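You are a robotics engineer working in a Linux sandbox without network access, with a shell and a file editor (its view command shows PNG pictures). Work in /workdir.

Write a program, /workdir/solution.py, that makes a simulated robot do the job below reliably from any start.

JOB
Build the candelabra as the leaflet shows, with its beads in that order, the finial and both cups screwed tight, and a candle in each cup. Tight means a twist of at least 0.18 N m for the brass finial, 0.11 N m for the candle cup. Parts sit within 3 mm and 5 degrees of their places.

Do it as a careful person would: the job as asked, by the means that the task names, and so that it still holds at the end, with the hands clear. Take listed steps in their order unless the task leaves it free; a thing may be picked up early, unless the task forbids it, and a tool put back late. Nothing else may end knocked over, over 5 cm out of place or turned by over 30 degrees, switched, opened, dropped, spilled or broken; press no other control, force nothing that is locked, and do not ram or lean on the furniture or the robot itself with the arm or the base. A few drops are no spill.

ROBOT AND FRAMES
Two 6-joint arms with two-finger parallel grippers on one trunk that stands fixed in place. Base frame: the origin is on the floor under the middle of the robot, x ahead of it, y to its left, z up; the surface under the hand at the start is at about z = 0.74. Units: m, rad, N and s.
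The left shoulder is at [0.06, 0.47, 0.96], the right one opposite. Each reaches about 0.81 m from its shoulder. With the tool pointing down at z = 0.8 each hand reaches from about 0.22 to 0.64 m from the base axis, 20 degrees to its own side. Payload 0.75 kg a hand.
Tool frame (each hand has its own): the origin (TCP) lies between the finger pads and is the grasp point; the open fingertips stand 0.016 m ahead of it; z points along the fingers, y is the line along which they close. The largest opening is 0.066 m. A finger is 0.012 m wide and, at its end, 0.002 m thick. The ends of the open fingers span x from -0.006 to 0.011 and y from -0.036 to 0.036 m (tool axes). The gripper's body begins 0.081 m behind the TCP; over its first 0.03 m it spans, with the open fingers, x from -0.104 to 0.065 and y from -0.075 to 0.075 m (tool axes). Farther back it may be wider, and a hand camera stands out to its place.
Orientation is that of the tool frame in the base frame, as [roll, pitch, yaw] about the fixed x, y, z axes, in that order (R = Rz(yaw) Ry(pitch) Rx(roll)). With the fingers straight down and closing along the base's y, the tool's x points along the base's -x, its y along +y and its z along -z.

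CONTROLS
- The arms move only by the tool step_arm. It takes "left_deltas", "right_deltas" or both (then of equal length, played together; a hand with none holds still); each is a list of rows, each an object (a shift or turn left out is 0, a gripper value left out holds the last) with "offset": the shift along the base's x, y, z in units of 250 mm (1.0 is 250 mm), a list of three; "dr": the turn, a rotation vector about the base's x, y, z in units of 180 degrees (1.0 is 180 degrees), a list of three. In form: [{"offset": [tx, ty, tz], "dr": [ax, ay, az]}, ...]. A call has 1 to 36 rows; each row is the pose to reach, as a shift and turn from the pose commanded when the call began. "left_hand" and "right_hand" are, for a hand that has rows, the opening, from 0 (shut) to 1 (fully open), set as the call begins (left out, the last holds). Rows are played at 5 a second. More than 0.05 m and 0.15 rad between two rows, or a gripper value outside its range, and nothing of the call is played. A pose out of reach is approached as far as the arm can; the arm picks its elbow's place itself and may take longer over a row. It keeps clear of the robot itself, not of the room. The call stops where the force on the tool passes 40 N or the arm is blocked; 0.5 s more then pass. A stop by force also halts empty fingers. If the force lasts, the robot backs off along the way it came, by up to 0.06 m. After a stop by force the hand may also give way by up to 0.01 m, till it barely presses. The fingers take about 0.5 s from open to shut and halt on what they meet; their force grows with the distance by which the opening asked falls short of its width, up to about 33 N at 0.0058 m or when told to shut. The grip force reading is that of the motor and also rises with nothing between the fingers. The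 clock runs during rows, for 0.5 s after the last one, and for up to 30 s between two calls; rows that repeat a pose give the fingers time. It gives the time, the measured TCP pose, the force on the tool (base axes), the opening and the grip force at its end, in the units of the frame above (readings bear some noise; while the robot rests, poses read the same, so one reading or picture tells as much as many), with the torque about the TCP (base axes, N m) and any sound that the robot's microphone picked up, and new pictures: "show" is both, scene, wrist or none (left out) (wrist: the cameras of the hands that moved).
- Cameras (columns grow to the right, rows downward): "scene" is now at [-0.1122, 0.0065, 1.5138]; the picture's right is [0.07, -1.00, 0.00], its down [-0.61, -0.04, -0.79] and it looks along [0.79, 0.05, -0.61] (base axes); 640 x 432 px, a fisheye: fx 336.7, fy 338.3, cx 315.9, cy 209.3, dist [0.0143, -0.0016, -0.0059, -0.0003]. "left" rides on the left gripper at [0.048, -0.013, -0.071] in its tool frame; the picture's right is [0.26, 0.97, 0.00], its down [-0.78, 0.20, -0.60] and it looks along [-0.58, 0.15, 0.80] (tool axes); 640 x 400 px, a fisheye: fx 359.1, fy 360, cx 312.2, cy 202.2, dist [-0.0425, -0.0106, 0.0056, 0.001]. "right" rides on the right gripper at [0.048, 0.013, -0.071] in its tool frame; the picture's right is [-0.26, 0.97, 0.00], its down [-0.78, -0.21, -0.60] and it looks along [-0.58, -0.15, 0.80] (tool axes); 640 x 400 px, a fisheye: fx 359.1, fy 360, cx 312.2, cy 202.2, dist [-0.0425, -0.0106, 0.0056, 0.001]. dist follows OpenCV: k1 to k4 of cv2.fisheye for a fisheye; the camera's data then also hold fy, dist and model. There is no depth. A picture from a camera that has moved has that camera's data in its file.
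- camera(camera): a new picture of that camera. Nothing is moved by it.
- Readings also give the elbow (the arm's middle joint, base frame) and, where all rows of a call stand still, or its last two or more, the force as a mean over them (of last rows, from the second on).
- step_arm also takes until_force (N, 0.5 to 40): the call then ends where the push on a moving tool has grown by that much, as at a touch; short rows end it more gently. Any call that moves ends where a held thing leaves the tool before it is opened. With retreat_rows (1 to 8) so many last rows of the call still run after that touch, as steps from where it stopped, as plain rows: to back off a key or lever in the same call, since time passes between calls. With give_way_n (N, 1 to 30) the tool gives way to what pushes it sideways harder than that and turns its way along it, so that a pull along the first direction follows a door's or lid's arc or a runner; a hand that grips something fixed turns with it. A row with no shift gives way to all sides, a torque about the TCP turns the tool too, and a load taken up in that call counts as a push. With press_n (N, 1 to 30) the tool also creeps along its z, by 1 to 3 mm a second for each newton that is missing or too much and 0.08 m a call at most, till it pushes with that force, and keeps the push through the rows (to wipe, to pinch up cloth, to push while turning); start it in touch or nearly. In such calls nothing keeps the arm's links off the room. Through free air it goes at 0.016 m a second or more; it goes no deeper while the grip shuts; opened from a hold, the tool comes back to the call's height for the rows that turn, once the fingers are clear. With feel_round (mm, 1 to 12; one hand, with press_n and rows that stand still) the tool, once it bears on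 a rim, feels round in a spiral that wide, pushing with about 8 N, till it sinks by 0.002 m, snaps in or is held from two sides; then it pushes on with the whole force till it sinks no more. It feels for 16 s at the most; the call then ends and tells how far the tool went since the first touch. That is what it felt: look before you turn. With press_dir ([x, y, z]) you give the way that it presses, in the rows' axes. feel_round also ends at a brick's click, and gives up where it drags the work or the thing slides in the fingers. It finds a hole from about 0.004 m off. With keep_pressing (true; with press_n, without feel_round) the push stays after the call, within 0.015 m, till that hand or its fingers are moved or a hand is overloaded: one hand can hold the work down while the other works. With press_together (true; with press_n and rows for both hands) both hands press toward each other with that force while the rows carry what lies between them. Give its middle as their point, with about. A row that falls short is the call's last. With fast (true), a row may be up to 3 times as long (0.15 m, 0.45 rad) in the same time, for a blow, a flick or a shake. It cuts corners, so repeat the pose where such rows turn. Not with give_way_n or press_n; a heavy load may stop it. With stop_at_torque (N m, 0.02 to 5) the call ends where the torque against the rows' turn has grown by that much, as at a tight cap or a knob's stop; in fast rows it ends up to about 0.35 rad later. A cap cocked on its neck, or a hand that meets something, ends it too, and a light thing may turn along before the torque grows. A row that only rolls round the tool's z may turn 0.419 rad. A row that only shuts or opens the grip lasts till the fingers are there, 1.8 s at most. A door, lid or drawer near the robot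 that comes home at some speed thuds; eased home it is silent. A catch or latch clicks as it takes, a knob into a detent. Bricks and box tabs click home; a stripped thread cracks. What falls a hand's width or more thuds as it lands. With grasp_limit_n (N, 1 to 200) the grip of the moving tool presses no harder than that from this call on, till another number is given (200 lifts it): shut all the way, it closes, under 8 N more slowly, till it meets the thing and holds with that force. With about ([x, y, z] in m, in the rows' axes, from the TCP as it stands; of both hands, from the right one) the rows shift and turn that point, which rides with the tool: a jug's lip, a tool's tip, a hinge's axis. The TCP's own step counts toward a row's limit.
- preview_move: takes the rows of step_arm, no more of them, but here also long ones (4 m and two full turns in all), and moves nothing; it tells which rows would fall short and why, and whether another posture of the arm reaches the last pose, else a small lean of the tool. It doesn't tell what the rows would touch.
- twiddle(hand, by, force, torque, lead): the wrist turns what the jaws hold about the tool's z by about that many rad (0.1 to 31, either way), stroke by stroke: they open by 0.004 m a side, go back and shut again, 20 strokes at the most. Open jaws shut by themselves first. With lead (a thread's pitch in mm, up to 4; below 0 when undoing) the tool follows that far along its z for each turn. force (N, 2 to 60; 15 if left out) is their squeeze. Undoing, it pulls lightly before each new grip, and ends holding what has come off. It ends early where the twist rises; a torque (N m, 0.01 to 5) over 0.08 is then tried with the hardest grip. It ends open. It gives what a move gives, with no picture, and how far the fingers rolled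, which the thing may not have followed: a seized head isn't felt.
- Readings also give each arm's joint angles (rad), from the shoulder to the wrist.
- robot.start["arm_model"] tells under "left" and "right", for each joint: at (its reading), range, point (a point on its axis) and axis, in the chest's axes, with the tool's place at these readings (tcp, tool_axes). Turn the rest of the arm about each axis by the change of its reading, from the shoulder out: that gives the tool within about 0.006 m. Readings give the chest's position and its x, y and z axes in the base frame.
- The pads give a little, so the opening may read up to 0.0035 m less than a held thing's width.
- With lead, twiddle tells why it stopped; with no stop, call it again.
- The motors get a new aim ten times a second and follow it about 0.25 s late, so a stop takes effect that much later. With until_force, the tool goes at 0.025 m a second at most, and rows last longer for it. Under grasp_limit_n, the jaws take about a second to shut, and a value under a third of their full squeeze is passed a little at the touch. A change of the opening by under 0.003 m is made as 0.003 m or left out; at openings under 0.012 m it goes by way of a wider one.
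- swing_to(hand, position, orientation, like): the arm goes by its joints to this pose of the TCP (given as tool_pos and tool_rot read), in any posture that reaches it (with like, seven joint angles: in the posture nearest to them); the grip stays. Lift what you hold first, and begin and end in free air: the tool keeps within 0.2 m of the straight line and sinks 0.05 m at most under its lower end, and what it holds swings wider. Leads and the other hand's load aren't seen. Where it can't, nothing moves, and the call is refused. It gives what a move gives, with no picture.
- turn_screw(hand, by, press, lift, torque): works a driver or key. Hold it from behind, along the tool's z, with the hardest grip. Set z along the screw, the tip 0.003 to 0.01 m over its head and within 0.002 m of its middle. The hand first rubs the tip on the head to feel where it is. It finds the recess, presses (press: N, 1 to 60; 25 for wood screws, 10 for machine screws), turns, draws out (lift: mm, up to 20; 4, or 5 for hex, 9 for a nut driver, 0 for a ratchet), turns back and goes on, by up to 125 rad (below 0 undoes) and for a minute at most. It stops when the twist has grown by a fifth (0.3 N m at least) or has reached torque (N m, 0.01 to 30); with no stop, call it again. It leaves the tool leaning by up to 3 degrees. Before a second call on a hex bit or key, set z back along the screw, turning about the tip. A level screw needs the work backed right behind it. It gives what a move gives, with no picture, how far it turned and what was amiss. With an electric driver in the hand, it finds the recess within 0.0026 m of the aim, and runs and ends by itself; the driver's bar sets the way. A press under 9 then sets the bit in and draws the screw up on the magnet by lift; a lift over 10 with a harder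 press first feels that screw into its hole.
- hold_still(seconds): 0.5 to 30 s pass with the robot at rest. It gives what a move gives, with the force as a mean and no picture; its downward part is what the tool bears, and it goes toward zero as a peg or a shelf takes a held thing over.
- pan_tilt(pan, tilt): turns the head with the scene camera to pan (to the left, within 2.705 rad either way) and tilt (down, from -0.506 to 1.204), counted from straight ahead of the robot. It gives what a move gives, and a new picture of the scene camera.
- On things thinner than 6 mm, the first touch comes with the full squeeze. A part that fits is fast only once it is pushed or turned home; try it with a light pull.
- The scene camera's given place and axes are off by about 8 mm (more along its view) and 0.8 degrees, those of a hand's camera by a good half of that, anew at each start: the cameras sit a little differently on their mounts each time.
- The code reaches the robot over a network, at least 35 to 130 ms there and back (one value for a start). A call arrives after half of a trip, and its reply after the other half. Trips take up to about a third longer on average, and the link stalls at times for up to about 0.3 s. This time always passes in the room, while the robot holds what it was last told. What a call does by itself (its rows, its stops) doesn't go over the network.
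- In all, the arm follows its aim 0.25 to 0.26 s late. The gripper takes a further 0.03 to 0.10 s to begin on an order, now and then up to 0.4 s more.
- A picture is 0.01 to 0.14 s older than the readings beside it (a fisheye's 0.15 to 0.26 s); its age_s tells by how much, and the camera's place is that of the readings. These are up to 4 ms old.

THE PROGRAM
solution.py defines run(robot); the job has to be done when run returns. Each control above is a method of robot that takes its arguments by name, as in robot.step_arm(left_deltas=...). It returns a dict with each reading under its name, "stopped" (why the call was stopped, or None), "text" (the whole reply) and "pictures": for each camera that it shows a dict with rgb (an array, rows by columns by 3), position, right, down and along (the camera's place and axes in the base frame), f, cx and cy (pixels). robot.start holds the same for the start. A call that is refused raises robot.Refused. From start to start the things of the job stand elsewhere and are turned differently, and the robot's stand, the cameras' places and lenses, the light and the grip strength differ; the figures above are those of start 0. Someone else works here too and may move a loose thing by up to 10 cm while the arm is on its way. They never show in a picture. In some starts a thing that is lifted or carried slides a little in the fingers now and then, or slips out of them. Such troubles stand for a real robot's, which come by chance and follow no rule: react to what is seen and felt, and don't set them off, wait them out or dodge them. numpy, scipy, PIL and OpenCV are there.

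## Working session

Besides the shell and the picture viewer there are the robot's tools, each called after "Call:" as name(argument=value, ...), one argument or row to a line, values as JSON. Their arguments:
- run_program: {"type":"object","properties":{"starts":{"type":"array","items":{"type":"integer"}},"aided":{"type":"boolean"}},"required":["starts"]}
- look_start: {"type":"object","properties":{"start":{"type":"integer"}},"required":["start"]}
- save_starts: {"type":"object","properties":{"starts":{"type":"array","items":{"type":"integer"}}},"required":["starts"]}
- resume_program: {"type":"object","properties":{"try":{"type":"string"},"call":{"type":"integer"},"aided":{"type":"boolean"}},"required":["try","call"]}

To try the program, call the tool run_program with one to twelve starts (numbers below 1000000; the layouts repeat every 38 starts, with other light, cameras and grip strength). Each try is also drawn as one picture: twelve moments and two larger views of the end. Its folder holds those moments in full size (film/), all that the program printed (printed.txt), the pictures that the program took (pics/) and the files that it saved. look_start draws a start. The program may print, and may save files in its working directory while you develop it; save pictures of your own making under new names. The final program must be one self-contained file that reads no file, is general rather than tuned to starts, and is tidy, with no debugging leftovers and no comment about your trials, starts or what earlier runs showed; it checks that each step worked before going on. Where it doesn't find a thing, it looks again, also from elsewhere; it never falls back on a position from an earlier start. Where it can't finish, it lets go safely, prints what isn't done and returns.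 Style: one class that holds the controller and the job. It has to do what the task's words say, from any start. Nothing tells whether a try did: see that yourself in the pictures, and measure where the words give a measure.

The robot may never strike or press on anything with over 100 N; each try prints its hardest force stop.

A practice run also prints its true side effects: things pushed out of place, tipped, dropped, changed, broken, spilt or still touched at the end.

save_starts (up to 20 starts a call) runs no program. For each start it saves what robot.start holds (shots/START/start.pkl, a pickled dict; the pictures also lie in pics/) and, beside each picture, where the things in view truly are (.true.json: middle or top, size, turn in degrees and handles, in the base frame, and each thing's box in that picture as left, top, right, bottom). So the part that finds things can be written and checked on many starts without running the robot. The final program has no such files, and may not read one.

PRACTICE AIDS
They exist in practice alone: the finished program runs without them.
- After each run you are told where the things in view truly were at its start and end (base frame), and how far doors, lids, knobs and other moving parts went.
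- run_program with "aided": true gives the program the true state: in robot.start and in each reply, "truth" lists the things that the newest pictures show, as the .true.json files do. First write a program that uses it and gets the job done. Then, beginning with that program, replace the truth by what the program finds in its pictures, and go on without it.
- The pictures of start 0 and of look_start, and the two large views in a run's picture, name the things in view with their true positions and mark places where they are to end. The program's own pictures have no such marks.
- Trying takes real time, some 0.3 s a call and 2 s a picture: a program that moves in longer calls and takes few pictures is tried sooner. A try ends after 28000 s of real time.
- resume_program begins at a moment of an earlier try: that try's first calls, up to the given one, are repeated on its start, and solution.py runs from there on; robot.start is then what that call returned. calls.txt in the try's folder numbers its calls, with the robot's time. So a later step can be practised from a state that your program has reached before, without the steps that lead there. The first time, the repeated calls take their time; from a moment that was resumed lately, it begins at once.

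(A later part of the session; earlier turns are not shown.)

View /workdir/view/m0.png

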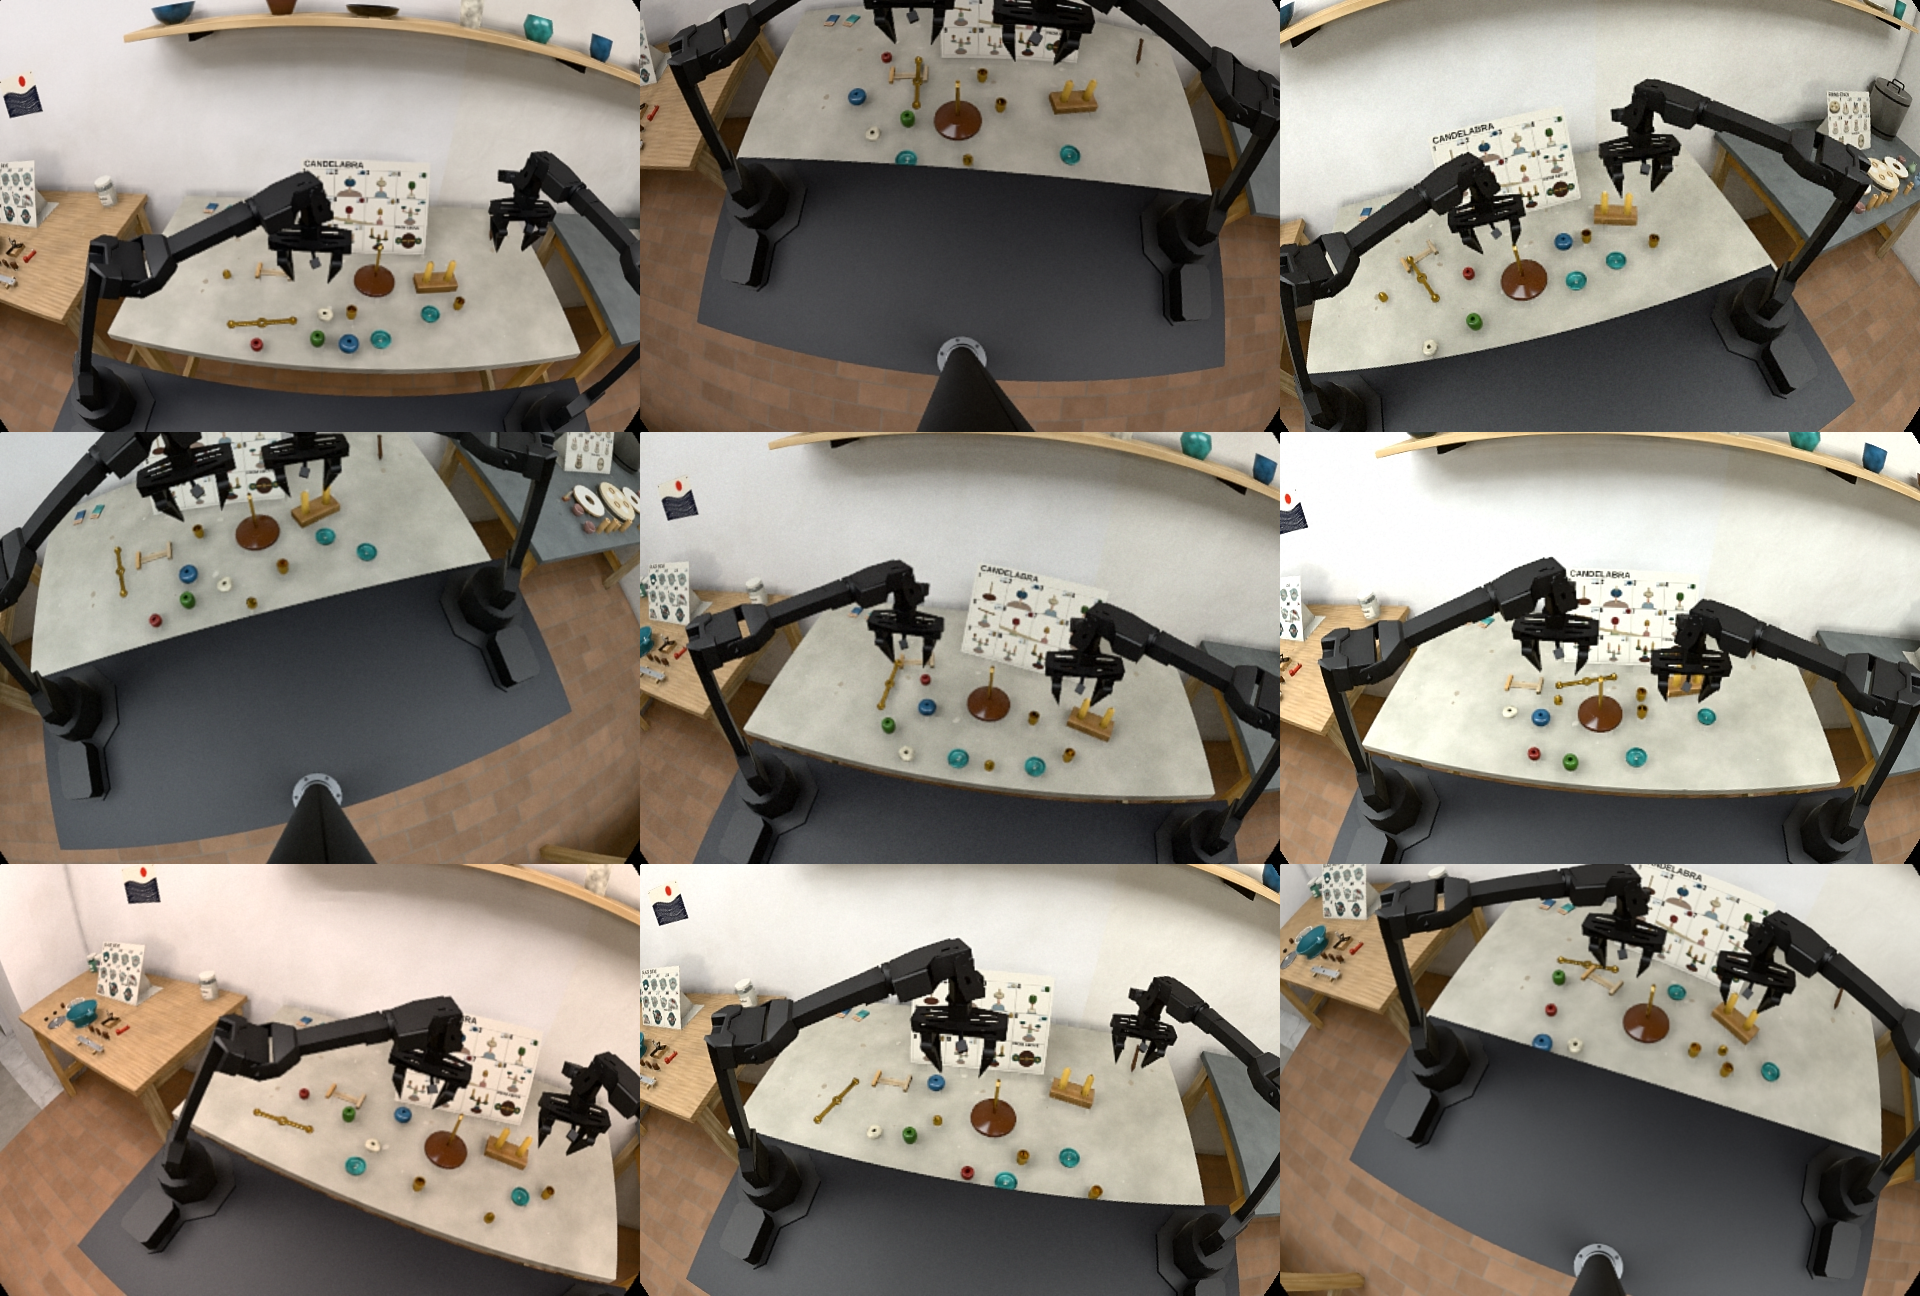

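```bash
cd /workdir && cat > dev/list.py <<'E'
import json,pickle,numpy as np,collections
A=collections.defaultdict(list)
for s in range(38):
    seen=[]
    for c in ('scene','left','right'):
        for a in json.load(open(f'shots/{s}/pics/000_{c}.true.json'))['things']:
            if not any(b['name']==a['name'] and b['centre']==a['centre'] for b in seen): seen.append(a)
    for a in seen: A[a['name']].append(a['centre']+[a['yaw'],a['tilt']]+a['size']+[s])
    f=[a for a in seen if a['name']=='candelabra foot'][0]; r=[a for a in seen if a['name']=='candelabra arm'][0]
    l=[a for a in seen if a['name']=='leaflet']
    print(s,len(seen),f['centre'][:2],f['yaw'],'arm',r['centre'],r['yaw'],r['tilt'],'leaf',(l[0]['centre'][:2],l[0]['yaw']) if l else None)
np.set_printoptions(precision=3,suppress=True,linewidth=150)
for k,v in A.items():
    v=np.array(v); print(k,len(v),v.min(0)[:-1],v.max(0)[:-1])
E
python3 dev/list.py; pip list 2>/dev/null | head -50; which gcc g++ cc
```

```text
0 15 [0.581, -0.116] 168.0 arm [0.406, 0.195, 0.75] 101.0 0 leaf None
1 15 [0.365, 0.057] -82.0 arm [0.492, 0.183, 0.754] -174.0 2 leaf None
2 16 [0.389, 0.007] 76.0 arm [0.466, 0.299, 0.753] 29.0 1 leaf ([0.724, -0.006], -86.0)
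3 14 [0.473, -0.018] -92.0 arm [0.483, 0.403, 0.75] -171.0 0 leaf None
4 15 [0.492, 0.034] 43.0 arm [0.511, 0.34, 0.758] 0.0 8 leaf None
5 15 [0.46, 0.05] -90.0 arm [0.58, 0.101, 0.75] -73.0 0 leaf None
6 16 [0.48, -0.046] 152.0 arm [0.376, 0.417, 0.75] -85.0 0 leaf ([0.726, -0.042], -80.0)
7 15 [0.422, 0.024] -27.0 arm [0.391, 0.481, 0.75] 161.0 0 leaf None
8 16 [0.388, 0.072] 79.0 arm [0.541, 0.296, 0.75] -85.0 0 leaf ([0.716, 0.025], -100.0)
9 15 [0.575, -0.036] -38.0 arm [0.542, 0.366, 0.759] -62.0 6 leaf None
10 15 [0.373, -0.044] 133.0 arm [0.653, 0.264, 0.75] 85.0 0 leaf None
11 16 [0.42, -0.041] -22.0 arm [0.568, 0.242, 0.764] 106.0 0 leaf ([0.79, -0.152], -75.0)
12 16 [0.506, 0.103] -87.0 arm [0.347, 0.434, 0.75] 144.0 0 leaf ([0.71, -0.047], -90.0)
13 16 [0.421, 0.073] -54.0 arm [0.378, 0.439, 0.75] -101.0 0 leaf ([0.678, 0.01], -102.0)
14 16 [0.343, 0.159] -64.0 arm [0.523, 0.48, 0.764] -77.0 0 leaf ([0.731, 0.215], -94.0)
15 16 [0.421, 0.043] -11.0 arm [0.394, 0.402, 0.75] -16.0 0 leaf ([0.654, -0.046], -101.0)
16 14 [0.449, 0.152] 92.0 arm [0.339, 0.473, 0.75] -149.0 0 leaf None
17 16 [0.5, 0.006] -178.0 arm [0.38, 0.441, 0.75] -146.0 0 leaf ([0.742, 0.203], -84.0)
18 16 [0.461, -0.057] 163.0 arm [0.43, 0.4, 0.75] 178.0 0 leaf ([0.709, 0.002], -101.0)
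19 16 [0.518, -0.059] 71.0 arm [0.47, 0.158, 0.75] 78.0 0 leaf ([0.731, 0.096], -93.0)
20 16 [0.383, 0.012] 86.0 arm [0.539, 0.323, 0.764] 86.0 0 leaf ([0.679, -0.024], -89.0)
21 16 [0.258, -0.044] -133.0 arm [0.504, 0.159, 0.76] -102.0 6 leaf ([0.678, 0.074], -96.0)
22 16 [0.428, 0.142] -88.0 arm [0.399, 0.533, 0.75] 23.0 0 leaf ([0.719, 0.117], -83.0)
23 16 [0.452, 0.029] 175.0 arm [0.307, 0.28, 0.75] 175.0 0 leaf ([0.762, 0.071], -96.0)
24 14 [0.407, -0.079] 112.0 arm [0.521, 0.158, 0.759] 80.0 5 leaf None
25 16 [0.459, -0.013] 2.0 arm [0.485, 0.278, 0.764] -97.0 0 leaf ([0.719, -0.094], -91.0)
26 15 [0.481, -0.073] 76.0 arm [0.502, 0.22, 0.76] -98.0 6 leaf None
27 15 [0.525, -0.061] 76.0 arm [0.674, 0.263, 0.753] 1.0 2 leaf None
28 14 [0.507, 0.091] -93.0 arm [0.584, 0.426, 0.753] 156.0 2 leaf None
29 16 [0.366, 0.174] -3.0 arm [0.541, 0.265, 0.764] 85.0 0 leaf ([0.71, 0.005], -92.0)
30 15 [0.502, 0.005] -178.0 arm [0.51, 0.272, 0.764] -103.0 0 leaf None
31 14 [0.45, 0.144] -5.0 arm [0.595, 0.244, 0.764] 78.0 8 leaf None
32 15 [0.538, 0.012] 178.0 arm [0.527, 0.399, 0.75] 3.0 0 leaf None
33 16 [0.429, 0.104] -124.0 arm [0.336, 0.493, 0.75] -110.0 0 leaf ([0.766, 0.04], -91.0)
34 15 [0.47, 0.158] 97.0 arm [0.656, 0.44, 0.753] -136.0 2 leaf None
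35 15 [0.523, 0.122] -174.0 arm [0.333, 0.442, 0.75] 157.0 0 leaf None
36 16 [0.553, 0.138] 90.0 arm [0.51, 0.368, 0.754] -33.0 2 leaf ([0.735, 0.046], -91.0)
37 16 [0.465, 0.215] -2.0 arm [0.407, 0.516, 0.75] -50.0 0 leaf ([0.733, 0.15], -102.0)
candelabra foot 38 [   0.258   -0.116    0.818 -178.       0.       0.128    0.128    0.157] [  0.581   0.215   0.818 178.      0.      0.128   0.128   0.157]
blue clay bead 38 [   0.232   -0.125    0.755 -177.       0.       0.053    0.053    0.03 ] [  0.605   0.487   0.755 179.      0.      0.053   0.053   0.03 ]
cream clay bead 38 [   0.203    0.016    0.748 -178.       0.       0.044    0.044    0.016] [  0.624   0.508   0.748 155.      0.      0.044   0.044   0.016]
green clay bead 38 [   0.226   -0.055    0.759 -177.       0.       0.04     0.04     0.038] [  0.599   0.39    0.759 173.      0.      0.04    0.04    0.038]
candelabra arm 38 [   0.307    0.101    0.75  -174.       0.       0.194    0.03     0.021] [  0.674   0.533   0.764 178.      8.      0.194   0.03    0.021]
red clay bead 38 [   0.232   -0.14     0.752 -174.       0.       0.034    0.034    0.024] [  0.613   0.492   0.752 171.      0.      0.034   0.034   0.024]
drip dish 76 [   0.232   -0.407    0.746 -178.       0.       0.056    0.056    0.012] [  0.693   0.23    0.746 179.      0.      0.056   0.056   0.012]
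beeswax candle 76 [   0.392   -0.405    0.795 -130.       0.       0.022    0.022    0.098] [  0.663  -0.013   0.795 -63.      0.      0.022   0.022   0.098]
brass finial 38 [   0.218   -0.311    0.756 -176.       0.       0.026    0.026    0.031] [  0.738   0.422   0.756 178.      0.      0.026   0.026   0.031]
candle cup 76 [   0.218   -0.381    0.757 -178.       0.       0.031    0.031    0.034] [  0.721   0.27    0.757 174.      0.      0.031   0.031   0.034]
candle block 38 [   0.406   -0.37     0.753 -130.       0.       0.13     0.06     0.026] [  0.663  -0.048   0.753 -63.      0.      0.13    0.06    0.026]
arm rest 32 [   0.404    0.19     0.747 -121.       0.       0.112    0.06     0.014] [  0.626   0.43    0.747 -57.      0.      0.112   0.06    0.014]
leaflet 20 [   0.654   -0.152    0.873 -102.       0.       0.42     0.193    0.265] [  0.79    0.215   0.873 -75.      0.      0.42    0.193   0.265]
modelling stick 1 [   0.758   -0.449    0.744 -111.       0.       0.017    0.165    0.009] [   0.758   -0.449    0.744 -111.       0.       0.017    0.165    0.009]which: no gcc in (/usr/local/sbin:/usr/local/bin:/usr/sbin:/usr/bin:/sbin:/bin)
which: no g++ in (/usr/local/sbin:/usr/local/bin:/usr/sbin:/usr/bin:/sbin:/bin)
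which: no cc in (/usr/local/sbin:/usr/local/bin:/usr/sbin:/usr/bin:/sbin:/bin)
```

```bash
cd /workdir && cat > solution.py <<'E'
import numpy as np, pickle
from scipy.spatial.transform import Rotation as Rot
DOWN=np.diag([-1.,1,-1])
def Rz(a): return Rot.from_euler('z',a).as_matrix()
def Ry(a): return Rot.from_euler('y',a).as_matrix()
class C:
    def __init__(s,r): s.r=r; s.last=r.start; s.log=[]
    def pose(s,h): return np.array(s.last[h+'_tool_pos']),Rot.from_euler('xyz',s.last[h+'_tool_rot']).as_matrix()
    def go(s,h,p,R,show=None,**k):
        p0,R0=s.pose(h); d=np.array(p)-p0; w=Rot.from_matrix(R@R0.T).as_rotvec()
        n=int(max(np.linalg.norm(d)/0.04,np.linalg.norm(w)/0.14))+1
        rows=[{'offset':list(d*(i+1)/n/0.25),'dr':list(w*(i+1)/n/np.pi)} for i in range(n)]
        if show: rows+= [rows[-1]]*2; k['show']=show
        s.last=s.r.step_arm(**{h+'_deltas':rows},**k); s.log.append(s.last)
        p1,R1=s.pose(h)
        print(h,np.round(p,3),'err',np.round(p1-p,4),np.round(Rot.from_matrix(R1@R.T).as_rotvec(),3),s.last['stopped'])
        return s.last
def run(robot):
    c=C(robot)
    print([m for m in dir(robot) if not m.startswith('_')])
    T={t['name']:t for t in robot.start['truth']}
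    r=c.go('right',[0.3,-0.5,1.05],DOWN); print(r['text']); print(list(r))
    c.go('left',[0.3,0.5,1.05],DOWN)
    r=robot.pan_tilt(pan=0,tilt=0.8); print(r['text']); c.log.append(r)
    for y,z in ((0.1,1.0),(0.0,1.0),(-0.1,1.0),(-0.1,0.95),(0,0.95),(0.1,0.95)):
        c.go('left',[0.57,y,z],Ry(-0.9 if z>0.96 else -0.6)@DOWN,show='wrist')
    c.go('left',[0.45,0.0,1.05],Ry(-0.9)@DOWN,show='wrist')
    pickle.dump(c.log,open('log.pkl','wb'))
E
```

```text
(no output)
```

Call:
run_program(
  starts=[2],
  aided=true,
)

```text
start 2: the program ran to its end; ended at 17 s after 10 calls; force stops 0; side effects: none; picture: runs/003_start2/film.png
truly, at the start (base frame, m): candelabra foot middle [0.389, 0.007, 0.818], turned 76.0 degrees; blue clay bead middle [0.477, -0.125, 0.755], turned 179.0 degrees; cream clay bead middle [0.247, 0.277, 0.748], turned 55.0 degrees; green clay bead middle [0.289, 0.15, 0.759], turned -107.0 degrees; candelabra arm middle [0.466, 0.299, 0.753], turned 29.0 degrees; red clay bead middle [0.443, 0.154, 0.752], turned -45.0 degrees; drip dish middle [0.346, -0.126, 0.746], turned 82.0 degrees; beeswax candle middle [0.546, -0.268, 0.795], turned -110.0 degrees; drip dish middle [0.377, -0.247, 0.746], turned -122.0 degrees; beeswax candle middle [0.521, -0.334, 0.795], turned -110.0 degrees; brass finial middle [0.424, 0.422, 0.756], turned -136.0 degrees; candle cup middle [0.4, -0.368, 0.757], turned 135.0 degrees; candle cup middle [0.473, -0.191, 0.757], turned -105.0 degrees; candle block middle [0.534, -0.301, 0.753], turned -110.0 degrees; leaflet middle [0.724, -0.006, 0.873], turned -86.0 degrees; arm rest middle [0.549, 0.311, 0.747], turned -62.0 degrees
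truly, at the end (base frame, m): candelabra foot middle [0.389, 0.007, 0.818], turned 76.0 degrees; blue clay bead middle [0.477, -0.125, 0.755], turned 179.0 degrees; cream clay bead middle [0.247, 0.277, 0.748], turned 55.0 degrees; green clay bead middle [0.289, 0.15, 0.759], turned -107.0 degrees; candelabra arm middle [0.466, 0.299, 0.753], turned 29.0 degrees; red clay bead middle [0.443, 0.154, 0.752], turned -45.0 degrees; drip dish middle [0.346, -0.126, 0.746], turned 82.0 degrees; beeswax candle middle [0.546, -0.268, 0.795], turned -110.0 degrees; drip dish middle [0.377, -0.247, 0.746], turned -122.0 degrees; beeswax candle middle [0.521, -0.334, 0.795], turned -110.0 degrees; brass finial middle [0.424, 0.422, 0.756], turned -136.0 degrees; candle cup middle [0.4, -0.368, 0.757], turned 135.0 degrees; candle cup middle [0.473, -0.191, 0.757], turned -105.0 degrees; leaflet middle [0.724, -0.006, 0.873], turned -86.0 degrees; candle block middle [0.534, -0.301, 0.753], turned -110.0 degrees
, 0.01]
left_finger_gap: 0.066
left_finger_force: 0.0
left_joint angles: [0.974, 0.616, 0.0, 1.0, 0.002, 1.543, 0.972]
left_elbow: [0.1851, 0.287, 1.1711]
right_tool_pos: [0.3005, -0.4987, 1.0506]
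right_tool_rot: [3.133, -0.011, -3.14]
right_wrist_force: [5.5, -0.7, 1.7]
right_torque: [-0.03, -0.16, 0.01]
right_finger_gap: 0.066
right_finger_force: 0.1
right_joint angles: [-0.126, -0.379, 0.0, 1.984, 0.007, 1.548, -0.127]
right_elbow: [0.005, -0.463, 1.2611]
right joints allow a turn about the tool's z of: [3.142, -2.793]
chest position: [-0.0, -0.0002, 0.9599]
chest axes: [[1.0, 0.0, 0.0], [0.0, 1.0, 0.0], [0.0, 0.0, 1.0]]
head pan, tilt: [-0.302, 0.808]
['stopped', 'text', 'time_s', 'left_tool_pos', 'left_tool_rot', 'left_wrist_force', 'left_torque', 'left_finger_gap', 'left_finger_force', 'left_joint angles', 'left_elbow', 'right_tool_pos', 'right_tool_rot', 'right_wrist_force', 'right_torque', 'right_finger_gap', 'right_finger_force', 'right_joint angles', 'right_elbow', "right joints allow a turn about the tool's z of", 'chest position', 'chest axes', 'head pan, tilt', 'truth', 'pictures']
left [0.3  0.5  1.05] err [-0.0026 -0.0011  0.0031] [-0.018  0.017 -0.001] None
time_s: 6.2
left_tool_pos: [0.2973, 0.5004, 1.0537]
left_tool_rot: [-3.124, -0.016, -3.14]
left_wrist_force: [0.7, -2.2, -4.8]
left_torque: [0.04, -0.16, 0.01]
left_finger_gap: 0.066
left_finger_force: 0.1
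left_joint angles: [-0.141, -0.382, 0.0, 1.977, 0.016, 1.566, -0.14]
left_elbow: [0.004, 0.4619, 1.261]
right_tool_pos: [0.2995, -0.5006, 1.0502]
right_tool_rot: [3.129, -0.011, 3.14]
right_wrist_force: [3.4, -1.2, 1.6]
right_torque: [-0.03, -0.08, -0.04]
right_finger_gap: 0.066
right_finger_force: 0.1
right_joint angles: [-0.136, -0.379, 0.0, 1.986, 0.01, 1.548, -0.136]
right_elbow: [0.0051, -0.462, 1.2609]
chest position: [-0.0, -0.0002, 0.9599]
chest axes: [[1.0, 0.0, 0.0], [0.0, 1.0, 0.0], [0.0, 0.0, 1.0]]
head pan, tilt: [-0.002, 0.798]
left [0.57 0.1  1.  ] err [ 0.0032  0.0037 -0.0035] [ 0.011 -0.016 -0.002] None
left [0.57 0.   1.  ] err [0.0018 0.0087 0.0045] [-0.001 -0.007 -0.002] None
left [ 0.57 -0.1   1.  ] err [0.0014 0.1083 0.002 ] [ 0.003 -0.004  0.001] None
left [ 0.57 -0.1   0.95] err [0.0002 0.1072 0.0515] [ 0.002 -0.303 -0.003] None
left [0.57 0.   0.95] err [-0.0015  0.0064  0.0352] [ 0.013 -0.272 -0.   ] None
left [0.57 0.1  0.95] err [-0.0014  0.0002 -0.0081] [0.007 0.017 0.001] None
left [0.45 0.   1.05] err [ 0.0039 -0.0027  0.0077] [-0.004 -0.013 -0.014] None
```

```bash
cd /workdir && ls -R runs/003_start2 | head -60; head -30 runs/003_start2/printed.txt; cat runs/003_start2/calls.txt | cut -c1-300; python3 -c "
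from PIL import Image
import glob
fs=sorted(glob.glob('runs/003_start2/pics/*.png'))
print(fs)
"
```

```text
runs/003_start2:
calls.txt
film
film.png
log.pkl
pics
printed.txt
solution.py

runs/003_start2/film:
00_0s.png
01_0s.png
02_6s.png
03_6s.png
04_6s.png
05_11s.png
06_11s.png
07_17s.png
08_17s.png
09_17s.png
10_17s.png
11_17s.png

runs/003_start2/pics:
000_left.json
000_left.png
000_right.json
000_right.png
000_scene.json
000_scene.png
003_scene.json
003_scene.png
004_left.json
004_left.png
005_left.json
005_left.png
007_left.json
007_left.png
008_left.json
008_left.png
009_left.json
009_left.png
010_left.json
010_left.png
011_left.json
011_left.png
['Refused', 'start']
right [ 0.3  -0.5   1.05] err [0.0005 0.0013 0.0006] [0.009 0.011 0.002] None
time_s: 2.0
left_tool_pos: [0.3514, 0.0412, 0.9573]
left_tool_rot: [3.129, -0.01, 3.142]
left_wrist_force: [-1.0, 1.1, -0.8]
left_torque: [-0.08, -0.07, 0.01]
left_finger_gap: 0.066
left_finger_force: 0.0
left_joint angles: [0.974, 0.616, 0.0, 1.0, 0.002, 1.543, 0.972]
left_elbow: [0.1851, 0.287, 1.1711]
right_tool_pos: [0.3005, -0.4987, 1.0506]
right_tool_rot: [3.133, -0.011, -3.14]
right_wrist_force: [5.5, -0.7, 1.7]
right_torque: [-0.03, -0.16, 0.01]
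right_finger_gap: 0.066
right_finger_force: 0.1
right_joint angles: [-0.126, -0.379, 0.0, 1.984, 0.007, 1.548, -0.127]
right_elbow: [0.005, -0.463, 1.2611]
right joints allow a turn about the tool's z of: [3.142, -2.793]
chest position: [-0.0, -0.0002, 0.9599]
chest axes: [[1.0, 0.0, 0.0], [0.0, 1.0, 0.0], [0.0, 0.0, 1.0]]
head pan, tilt: [-0.302, 0.808]
['stopped', 'text', 'time_s', 'left_tool_pos', 'left_tool_rot', 'left_wrist_force', 'left_torque', 'left_finger_gap', 'left_finger_force', 'left_joint angles', 'left_elbow', 'right_tool_pos', 'right_tool_rot', 'right_wrist_force', 'right_torque', 'right_finger_gap', 'right_finger_force', 'right_joint angles', 'right_elbow', "right joints allow a turn about the tool's z of", 'chest position', 'chest axes', 'head pan, tilt', 'truth', 'pictures']
left [0.3  0.5  1.05] err [-0.0026 -0.0011  0.0031] [-0.018  0.017 -0.001] None
time_s: 6.2
left_tool_pos: [0.2973, 0.5004, 1.0537]
left_tool_rot: [-3.124, -0.016, -3.14]
left_wrist_force: [0.7, -2.2, -4.8]
left_torque: [0.04, -0.16, 0.01]
1 2.0 s step_arm
2 5.0 s step_arm
3 6.2 s pan_tilt
4 9.8 s step_arm
5 11.3 s step_arm
6 12.1 s step_arm
7 12.9 s step_arm
8 13.7 s step_arm
9 15.4 s step_arm
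10 17.4 s step_arm
['runs/003_start2/pics/000_left.png', 'runs/003_start2/pics/000_right.png', 'runs/003_start2/pics/000_scene.png', 'runs/003_start2/pics/003_scene.png', 'runs/003_start2/pics/004_left.png', 'runs/003_start2/pics/005_left.png', 'runs/003_start2/pics/007_left.png', 'runs/003_start2/pics/008_left.png', 'runs/003_start2/pics/009_left.png', 'runs/003_start2/pics/010_left.png', 'runs/003_start2/pics/011_left.png']
```

```bash
cd /workdir && python3 -c "
from PIL import Image
import glob
d='runs/003_start2/pics/'
W=Image.new('RGB',(1920,1200))
for i,f in enumerate(['004','005','010','011']):
    W.paste(Image.open(d+f+'_left.png').rotate(180).resize((960,600),Image.LANCZOS),((i%2)*960,(i//2)*600))
W.save('view/a.png')
Image.open(d+'003_scene.png').resize((1920,1296),Image.LANCZOS).save('view/b.png')
"
```

```text
(no output)
```

View /workdir/view/a.png

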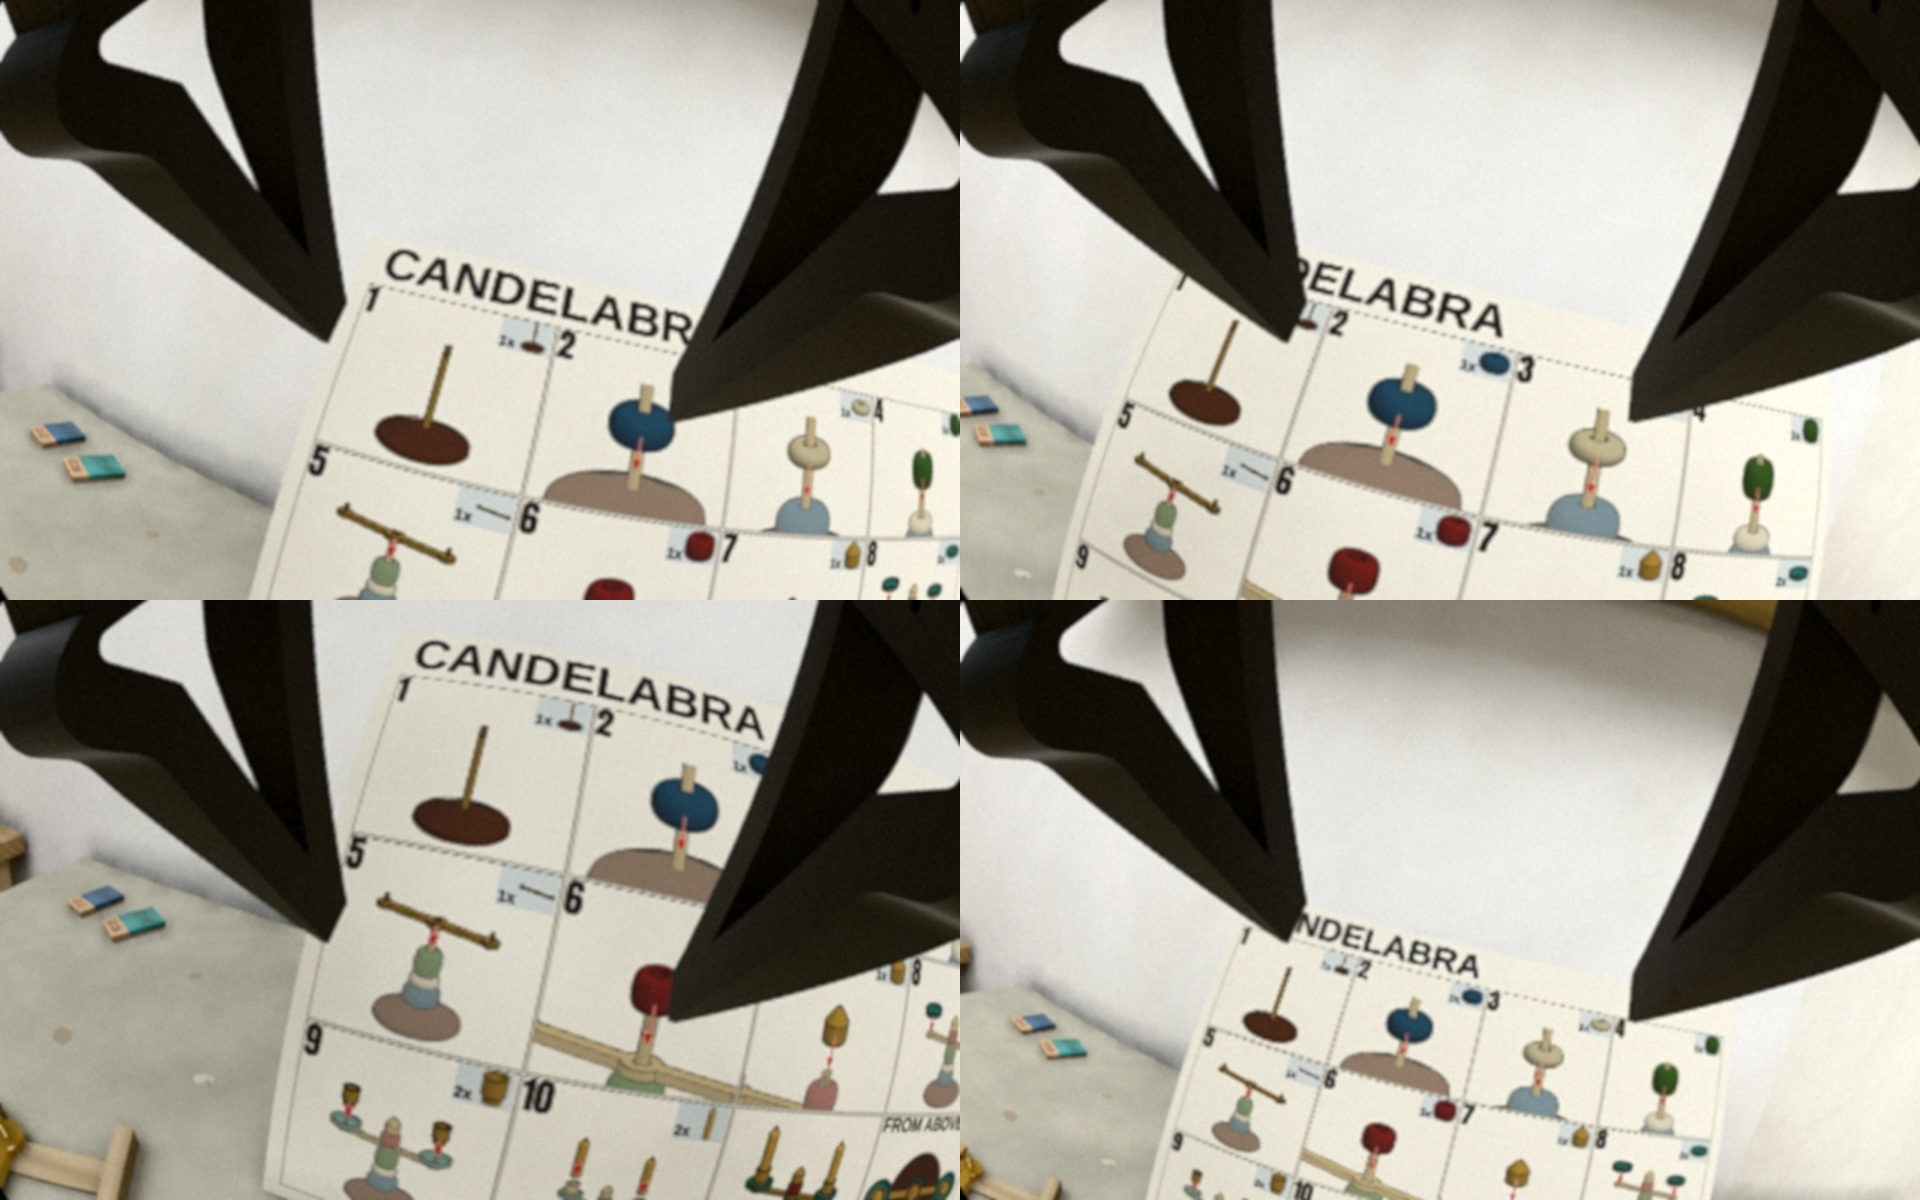

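View /workdir/runs/003_start2/film.png

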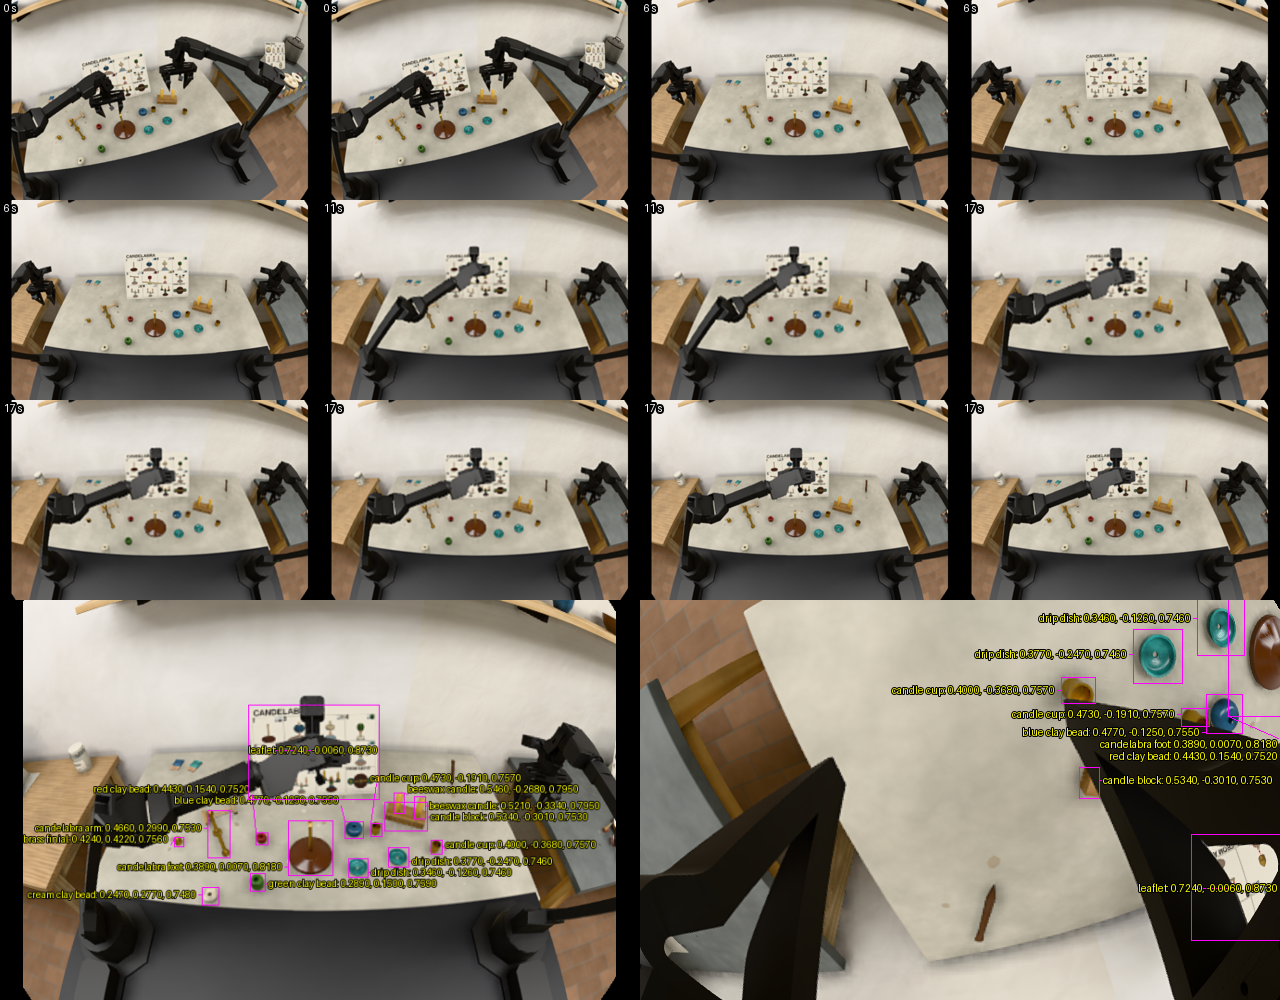

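```bash
cd /workdir && cat > dev/base0.py <<'E'
import numpy as np, pickle
from scipy.spatial.transform import Rotation as Rot
DOWN=np.diag([-1.,1,-1])
SH={'left':np.array([.06,.47,.96]),'right':np.array([.06,-.47,.96])}
def Rz(a): return Rot.from_euler('z',a).as_matrix()
def Ry(a): return Rot.from_euler('y',a).as_matrix()
def ori(h,p,pitch=0,yaw=0):
    d=np.array(p)[:2]-SH[h][:2]
    return Rz(np.arctan2(d[1],d[0])+yaw)@Ry(-pitch)@DOWN
class C:
    def __init__(s,r):
        s.r=r; s.last=r.start; s.log=[r.start]; s.cmd={h:s.pose(h) for h in SH}
    def pose(s,h): return np.array(s.last[h+'_tool_pos']),Rot.from_euler('xyz',s.last[h+'_tool_rot']).as_matrix()
    def do(s,name,**k):
        s.last=getattr(s.r,name)(**k); s.last['cmd']=dict(s.cmd); s.log.append(s.last); return s.last
    def go(s,h,p,R=None,show=None,step=0.04,hold=0,grip=None,**k):
        p0,R0=s.cmd[h]
        if R is None: R=R0
        if p is None: p=p0
        p=np.array(p,float); d=p-p0; w=Rot.from_matrix(R@R0.T).as_rotvec()
        n=int(max(np.linalg.norm(d)/step,np.linalg.norm(w)/0.14))+1
        rows=[{'offset':list(d*(i+1)/n/0.25),'dr':list(w*(i+1)/n/np.pi)} for i in range(n)]
        if show: hold+=2; k['show']=show
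        rows+=[rows[-1]]*hold
        if grip is not None: k[h+'_hand']=grip
        s.cmd[h]=(p,R)
        s.do('step_arm',**{h+'_deltas':rows},**k)
        p1,R1=s.pose(h)
        print(len(s.log)-1,h,np.round(p,3),'err',np.round((p1-p)*1e3,1),np.round(Rot.from_matrix(R1@R.T).as_rotvec(),3),'F',s.last[h+'_wrist_force'],'gap',s.last[h+'_finger_gap'],s.last['stopped'],s.extra())
        return s.last
    def extra(s):
        return [l for l in s.last['text'].split('\n') if not l.startswith(('time_s','left_','right_','chest','head pan','left joints allow','right joints allow'))]
    def save(s): pickle.dump(s.log,open('log.pkl','wb'))
E
cat dev/base0.py - > solution.py <<'E'
def run(robot):
    c=C(robot)
    T=robot.start['truth']
    c.go('left',[0.3,0.5,1.05],DOWN)
    for y,z,pi in ((-0.1,0.93,0.35),(-0.12,0.87,0.6),(-0.05,0.87,0.7)):
        c.go('right',[0.57,y,0.98],Rz(0.4)@Ry(-pi)@DOWN)
        c.go('right',[0.57,y,z],Rz(0.4)@Ry(-pi)@DOWN,show='wrist')
    c.go('right',[0.5,-0.15,1.05],DOWN)
    for h in ('right','left'):
        for t in T:
            p=np.array(t['centre'])
            if t['name'] in('leaflet','candle block') or (p[1]>0)!=(h=='left'): continue
            print(t['name'])
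            top=t['foot_top_z'][1]
            R=ori(h,p); u=-R[:,0]
            c.go(h,[*p[:2],1.0],R)
            c.go(h,[*(p-u*0.005)[:2],top+0.025],R,show='wrist')
            c.go(h,[*p[:2],1.0],R)
        c.go(h,[0.3,SH[h][1],1.05],DOWN)
    c.save()
E
```

```text
(no output)
```

Call:
run_program(
  starts=[2],
  aided=true,
)

```text
start 2: the program ran to its end; ended at 96 s after 52 calls; force stops 0; side effects: none; picture: runs/004_start2/film.png
truly, at the start (base frame, m): candelabra foot middle [0.389, 0.007, 0.818], turned 76.0 degrees; blue clay bead middle [0.477, -0.125, 0.755], turned 179.0 degrees; cream clay bead middle [0.247, 0.277, 0.748], turned 55.0 degrees; green clay bead middle [0.289, 0.15, 0.759], turned -107.0 degrees; candelabra arm middle [0.466, 0.299, 0.753], turned 29.0 degrees; red clay bead middle [0.443, 0.154, 0.752], turned -45.0 degrees; drip dish middle [0.346, -0.126, 0.746], turned 82.0 degrees; beeswax candle middle [0.546, -0.268, 0.795], turned -110.0 degrees; drip dish middle [0.377, -0.247, 0.746], turned -122.0 degrees; beeswax candle middle [0.521, -0.334, 0.795], turned -110.0 degrees; brass finial middle [0.424, 0.422, 0.756], turned -136.0 degrees; candle cup middle [0.4, -0.368, 0.757], turned 135.0 degrees; candle cup middle [0.473, -0.191, 0.757], turned -105.0 degrees; candle block middle [0.534, -0.301, 0.753], turned -110.0 degrees; leaflet middle [0.724, -0.006, 0.873], turned -86.0 degrees; arm rest middle [0.549, 0.311, 0.747], turned -62.0 degrees
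truly, at the end (base frame, m): candelabra foot middle [0.389, 0.007, 0.818], turned 76.0 degrees; blue clay bead middle [0.477, -0.125, 0.755], turned 179.0 degrees; cream clay bead middle [0.247, 0.277, 0.748], turned 55.0 degrees; green clay bead middle [0.289, 0.15, 0.759], turned -107.0 degrees; candelabra arm middle [0.466, 0.299, 0.753], turned 29.0 degrees; red clay bead middle [0.443, 0.154, 0.752], turned -45.0 degrees; drip dish middle [0.346, -0.126, 0.746], turned 82.0 degrees; beeswax candle middle [0.546, -0.268, 0.795], turned -110.0 degrees; drip dish middle [0.377, -0.247, 0.746], turned -122.0 degrees; beeswax candle middle [0.521, -0.334, 0.795], turned -110.0 degrees; brass finial middle [0.424, 0.422, 0.756], turned -136.0 degrees; candle cup middle [0.4, -0.368, 0.757], turned 135.0 degrees; candle cup middle [0.542, -0.192, 0.757], turned -120.0 degrees; candle block middle [0.534, -0.301, 0.753], turned -110.0 degrees; arm rest middle [0.549, 0.311, 0.747], turned -62.0 degrees
d out of reach, approached as far as the arm can: row 13 (row 13: the arm is stretched; short by 0.014 m and 0.017 rad)']
32 left [0.386 0.011 0.922] err [ -3.8  15.4 -14.4] [0.016 0.042 0.032] F [8.9, -11.0, 1.4] gap 0.066 None []
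33 left [0.389 0.007 1.   ] err [-2.5 14.1  2.7] [-0.013  0.018  0.024] F [-3.3, 4.4, -0.9] gap 0.066 None []
cream clay bead
34 left [0.247 0.277 1.   ] err [-3.6  6.3  7.1] [-0.012  0.016  0.023] F [3.2, -3.3, 1.8] gap 0.066 None []
35 left [0.244 0.281 0.781] err [-0.6 11.3 15.8] [-0.024  0.005  0.026] F [1.7, -1.1, 2.3] gap 0.066 None []
36 left [0.247 0.277 1.   ] err [-1.7 14.2  3.4] [-0.003  0.032  0.018] F [-1.8, -1.4, -4.6] gap 0.066 None []
green clay bead
37 left [0.289 0.15  1.   ] err [-1.1 16.3  6.7] [-0.013  0.018  0.032] F [-2.9, 5.3, -1.8] gap 0.066 None []
38 left [0.286 0.154 0.803] err [-2.5 16.5 11.4] [-0.023  0.014  0.026] F [1.2, -2.0, 3.5] gap 0.066 None []
39 left [0.289 0.15  1.   ] err [-4.  13.8 -5.5] [0.008 0.04  0.021] F [0.6, 0.7, -2.9] gap 0.066 None []
candelabra arm
40 left [0.466 0.299 1.   ] err [-7.3 12.6  8.1] [-0.02  0.01  0.02] F [-6.7, 3.5, -3.2] gap 0.066 None []
41 left [0.461 0.301 0.791] err [-2.3 13.2 12.5] [-0.022 -0.001  0.03 ] F [2.4, -0.6, 2.2] gap 0.066 None []
42 left [0.466 0.299 1.   ] err [-3.8 13.  -7.9] [-0.01   0.042  0.027] F [-1.2, 1.0, -3.8] gap 0.066 None []
red clay bead
43 left [0.443 0.154 1.   ] err [-2.2 13.3  5.9] [-0.016  0.016  0.027] F [-6.7, 5.4, -3.4] gap 0.066 None []
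44 left [0.439 0.157 0.789] err [ 0.7 11.3  8.5] [-0.018  0.008  0.026] F [1.8, -1.4, 3.3] gap 0.066 None []
45 left [0.443 0.154 1.   ] err [ -4.   10.9 -11.5] [0.009 0.044 0.025] F [-0.8, 1.1, -3.5] gap 0.066 None []
brass finial
46 left [0.424 0.422 1.   ] err [-3.9 10.4  0.9] [-0.02   0.024  0.021] F [8.4, -2.1, 2.4] gap 0.066 None []
47 left [0.419 0.423 0.796] err [-2.9 13.4 13.4] [-0.021 -0.01   0.023] F [1.2, -0.5, 3.6] gap 0.066 None []
48 left [0.424 0.422 1.   ] err [-6.2 14.1 -7.1] [-0.019  0.031  0.022] F [-0.2, 0.6, -4.7] gap 0.066 None []
arm rest
49 left [0.549 0.311 1.   ] err [-5.  15.8  5.4] [-0.019  0.009  0.032] F [-9.8, 3.0, -2.8] gap 0.066 None []
50 left [0.544 0.313 0.779] err [-3.4 15.   9.4] [-0.02   0.003  0.027] F [1.9, -0.2, 2.5] gap 0.066 None []
51 left [0.549 0.311 1.   ] err [ -4.   12.4 -14.4] [-0.009  0.047  0.025] F [-1.4, 0.9, -3.3] gap 0.066 None []
52 left [0.3  0.47 1.05] err [-0.1 12.1  7.9] [-0.022 -0.003  0.021] F [3.4, -1.2, 2.1] gap 0.066 None []
```

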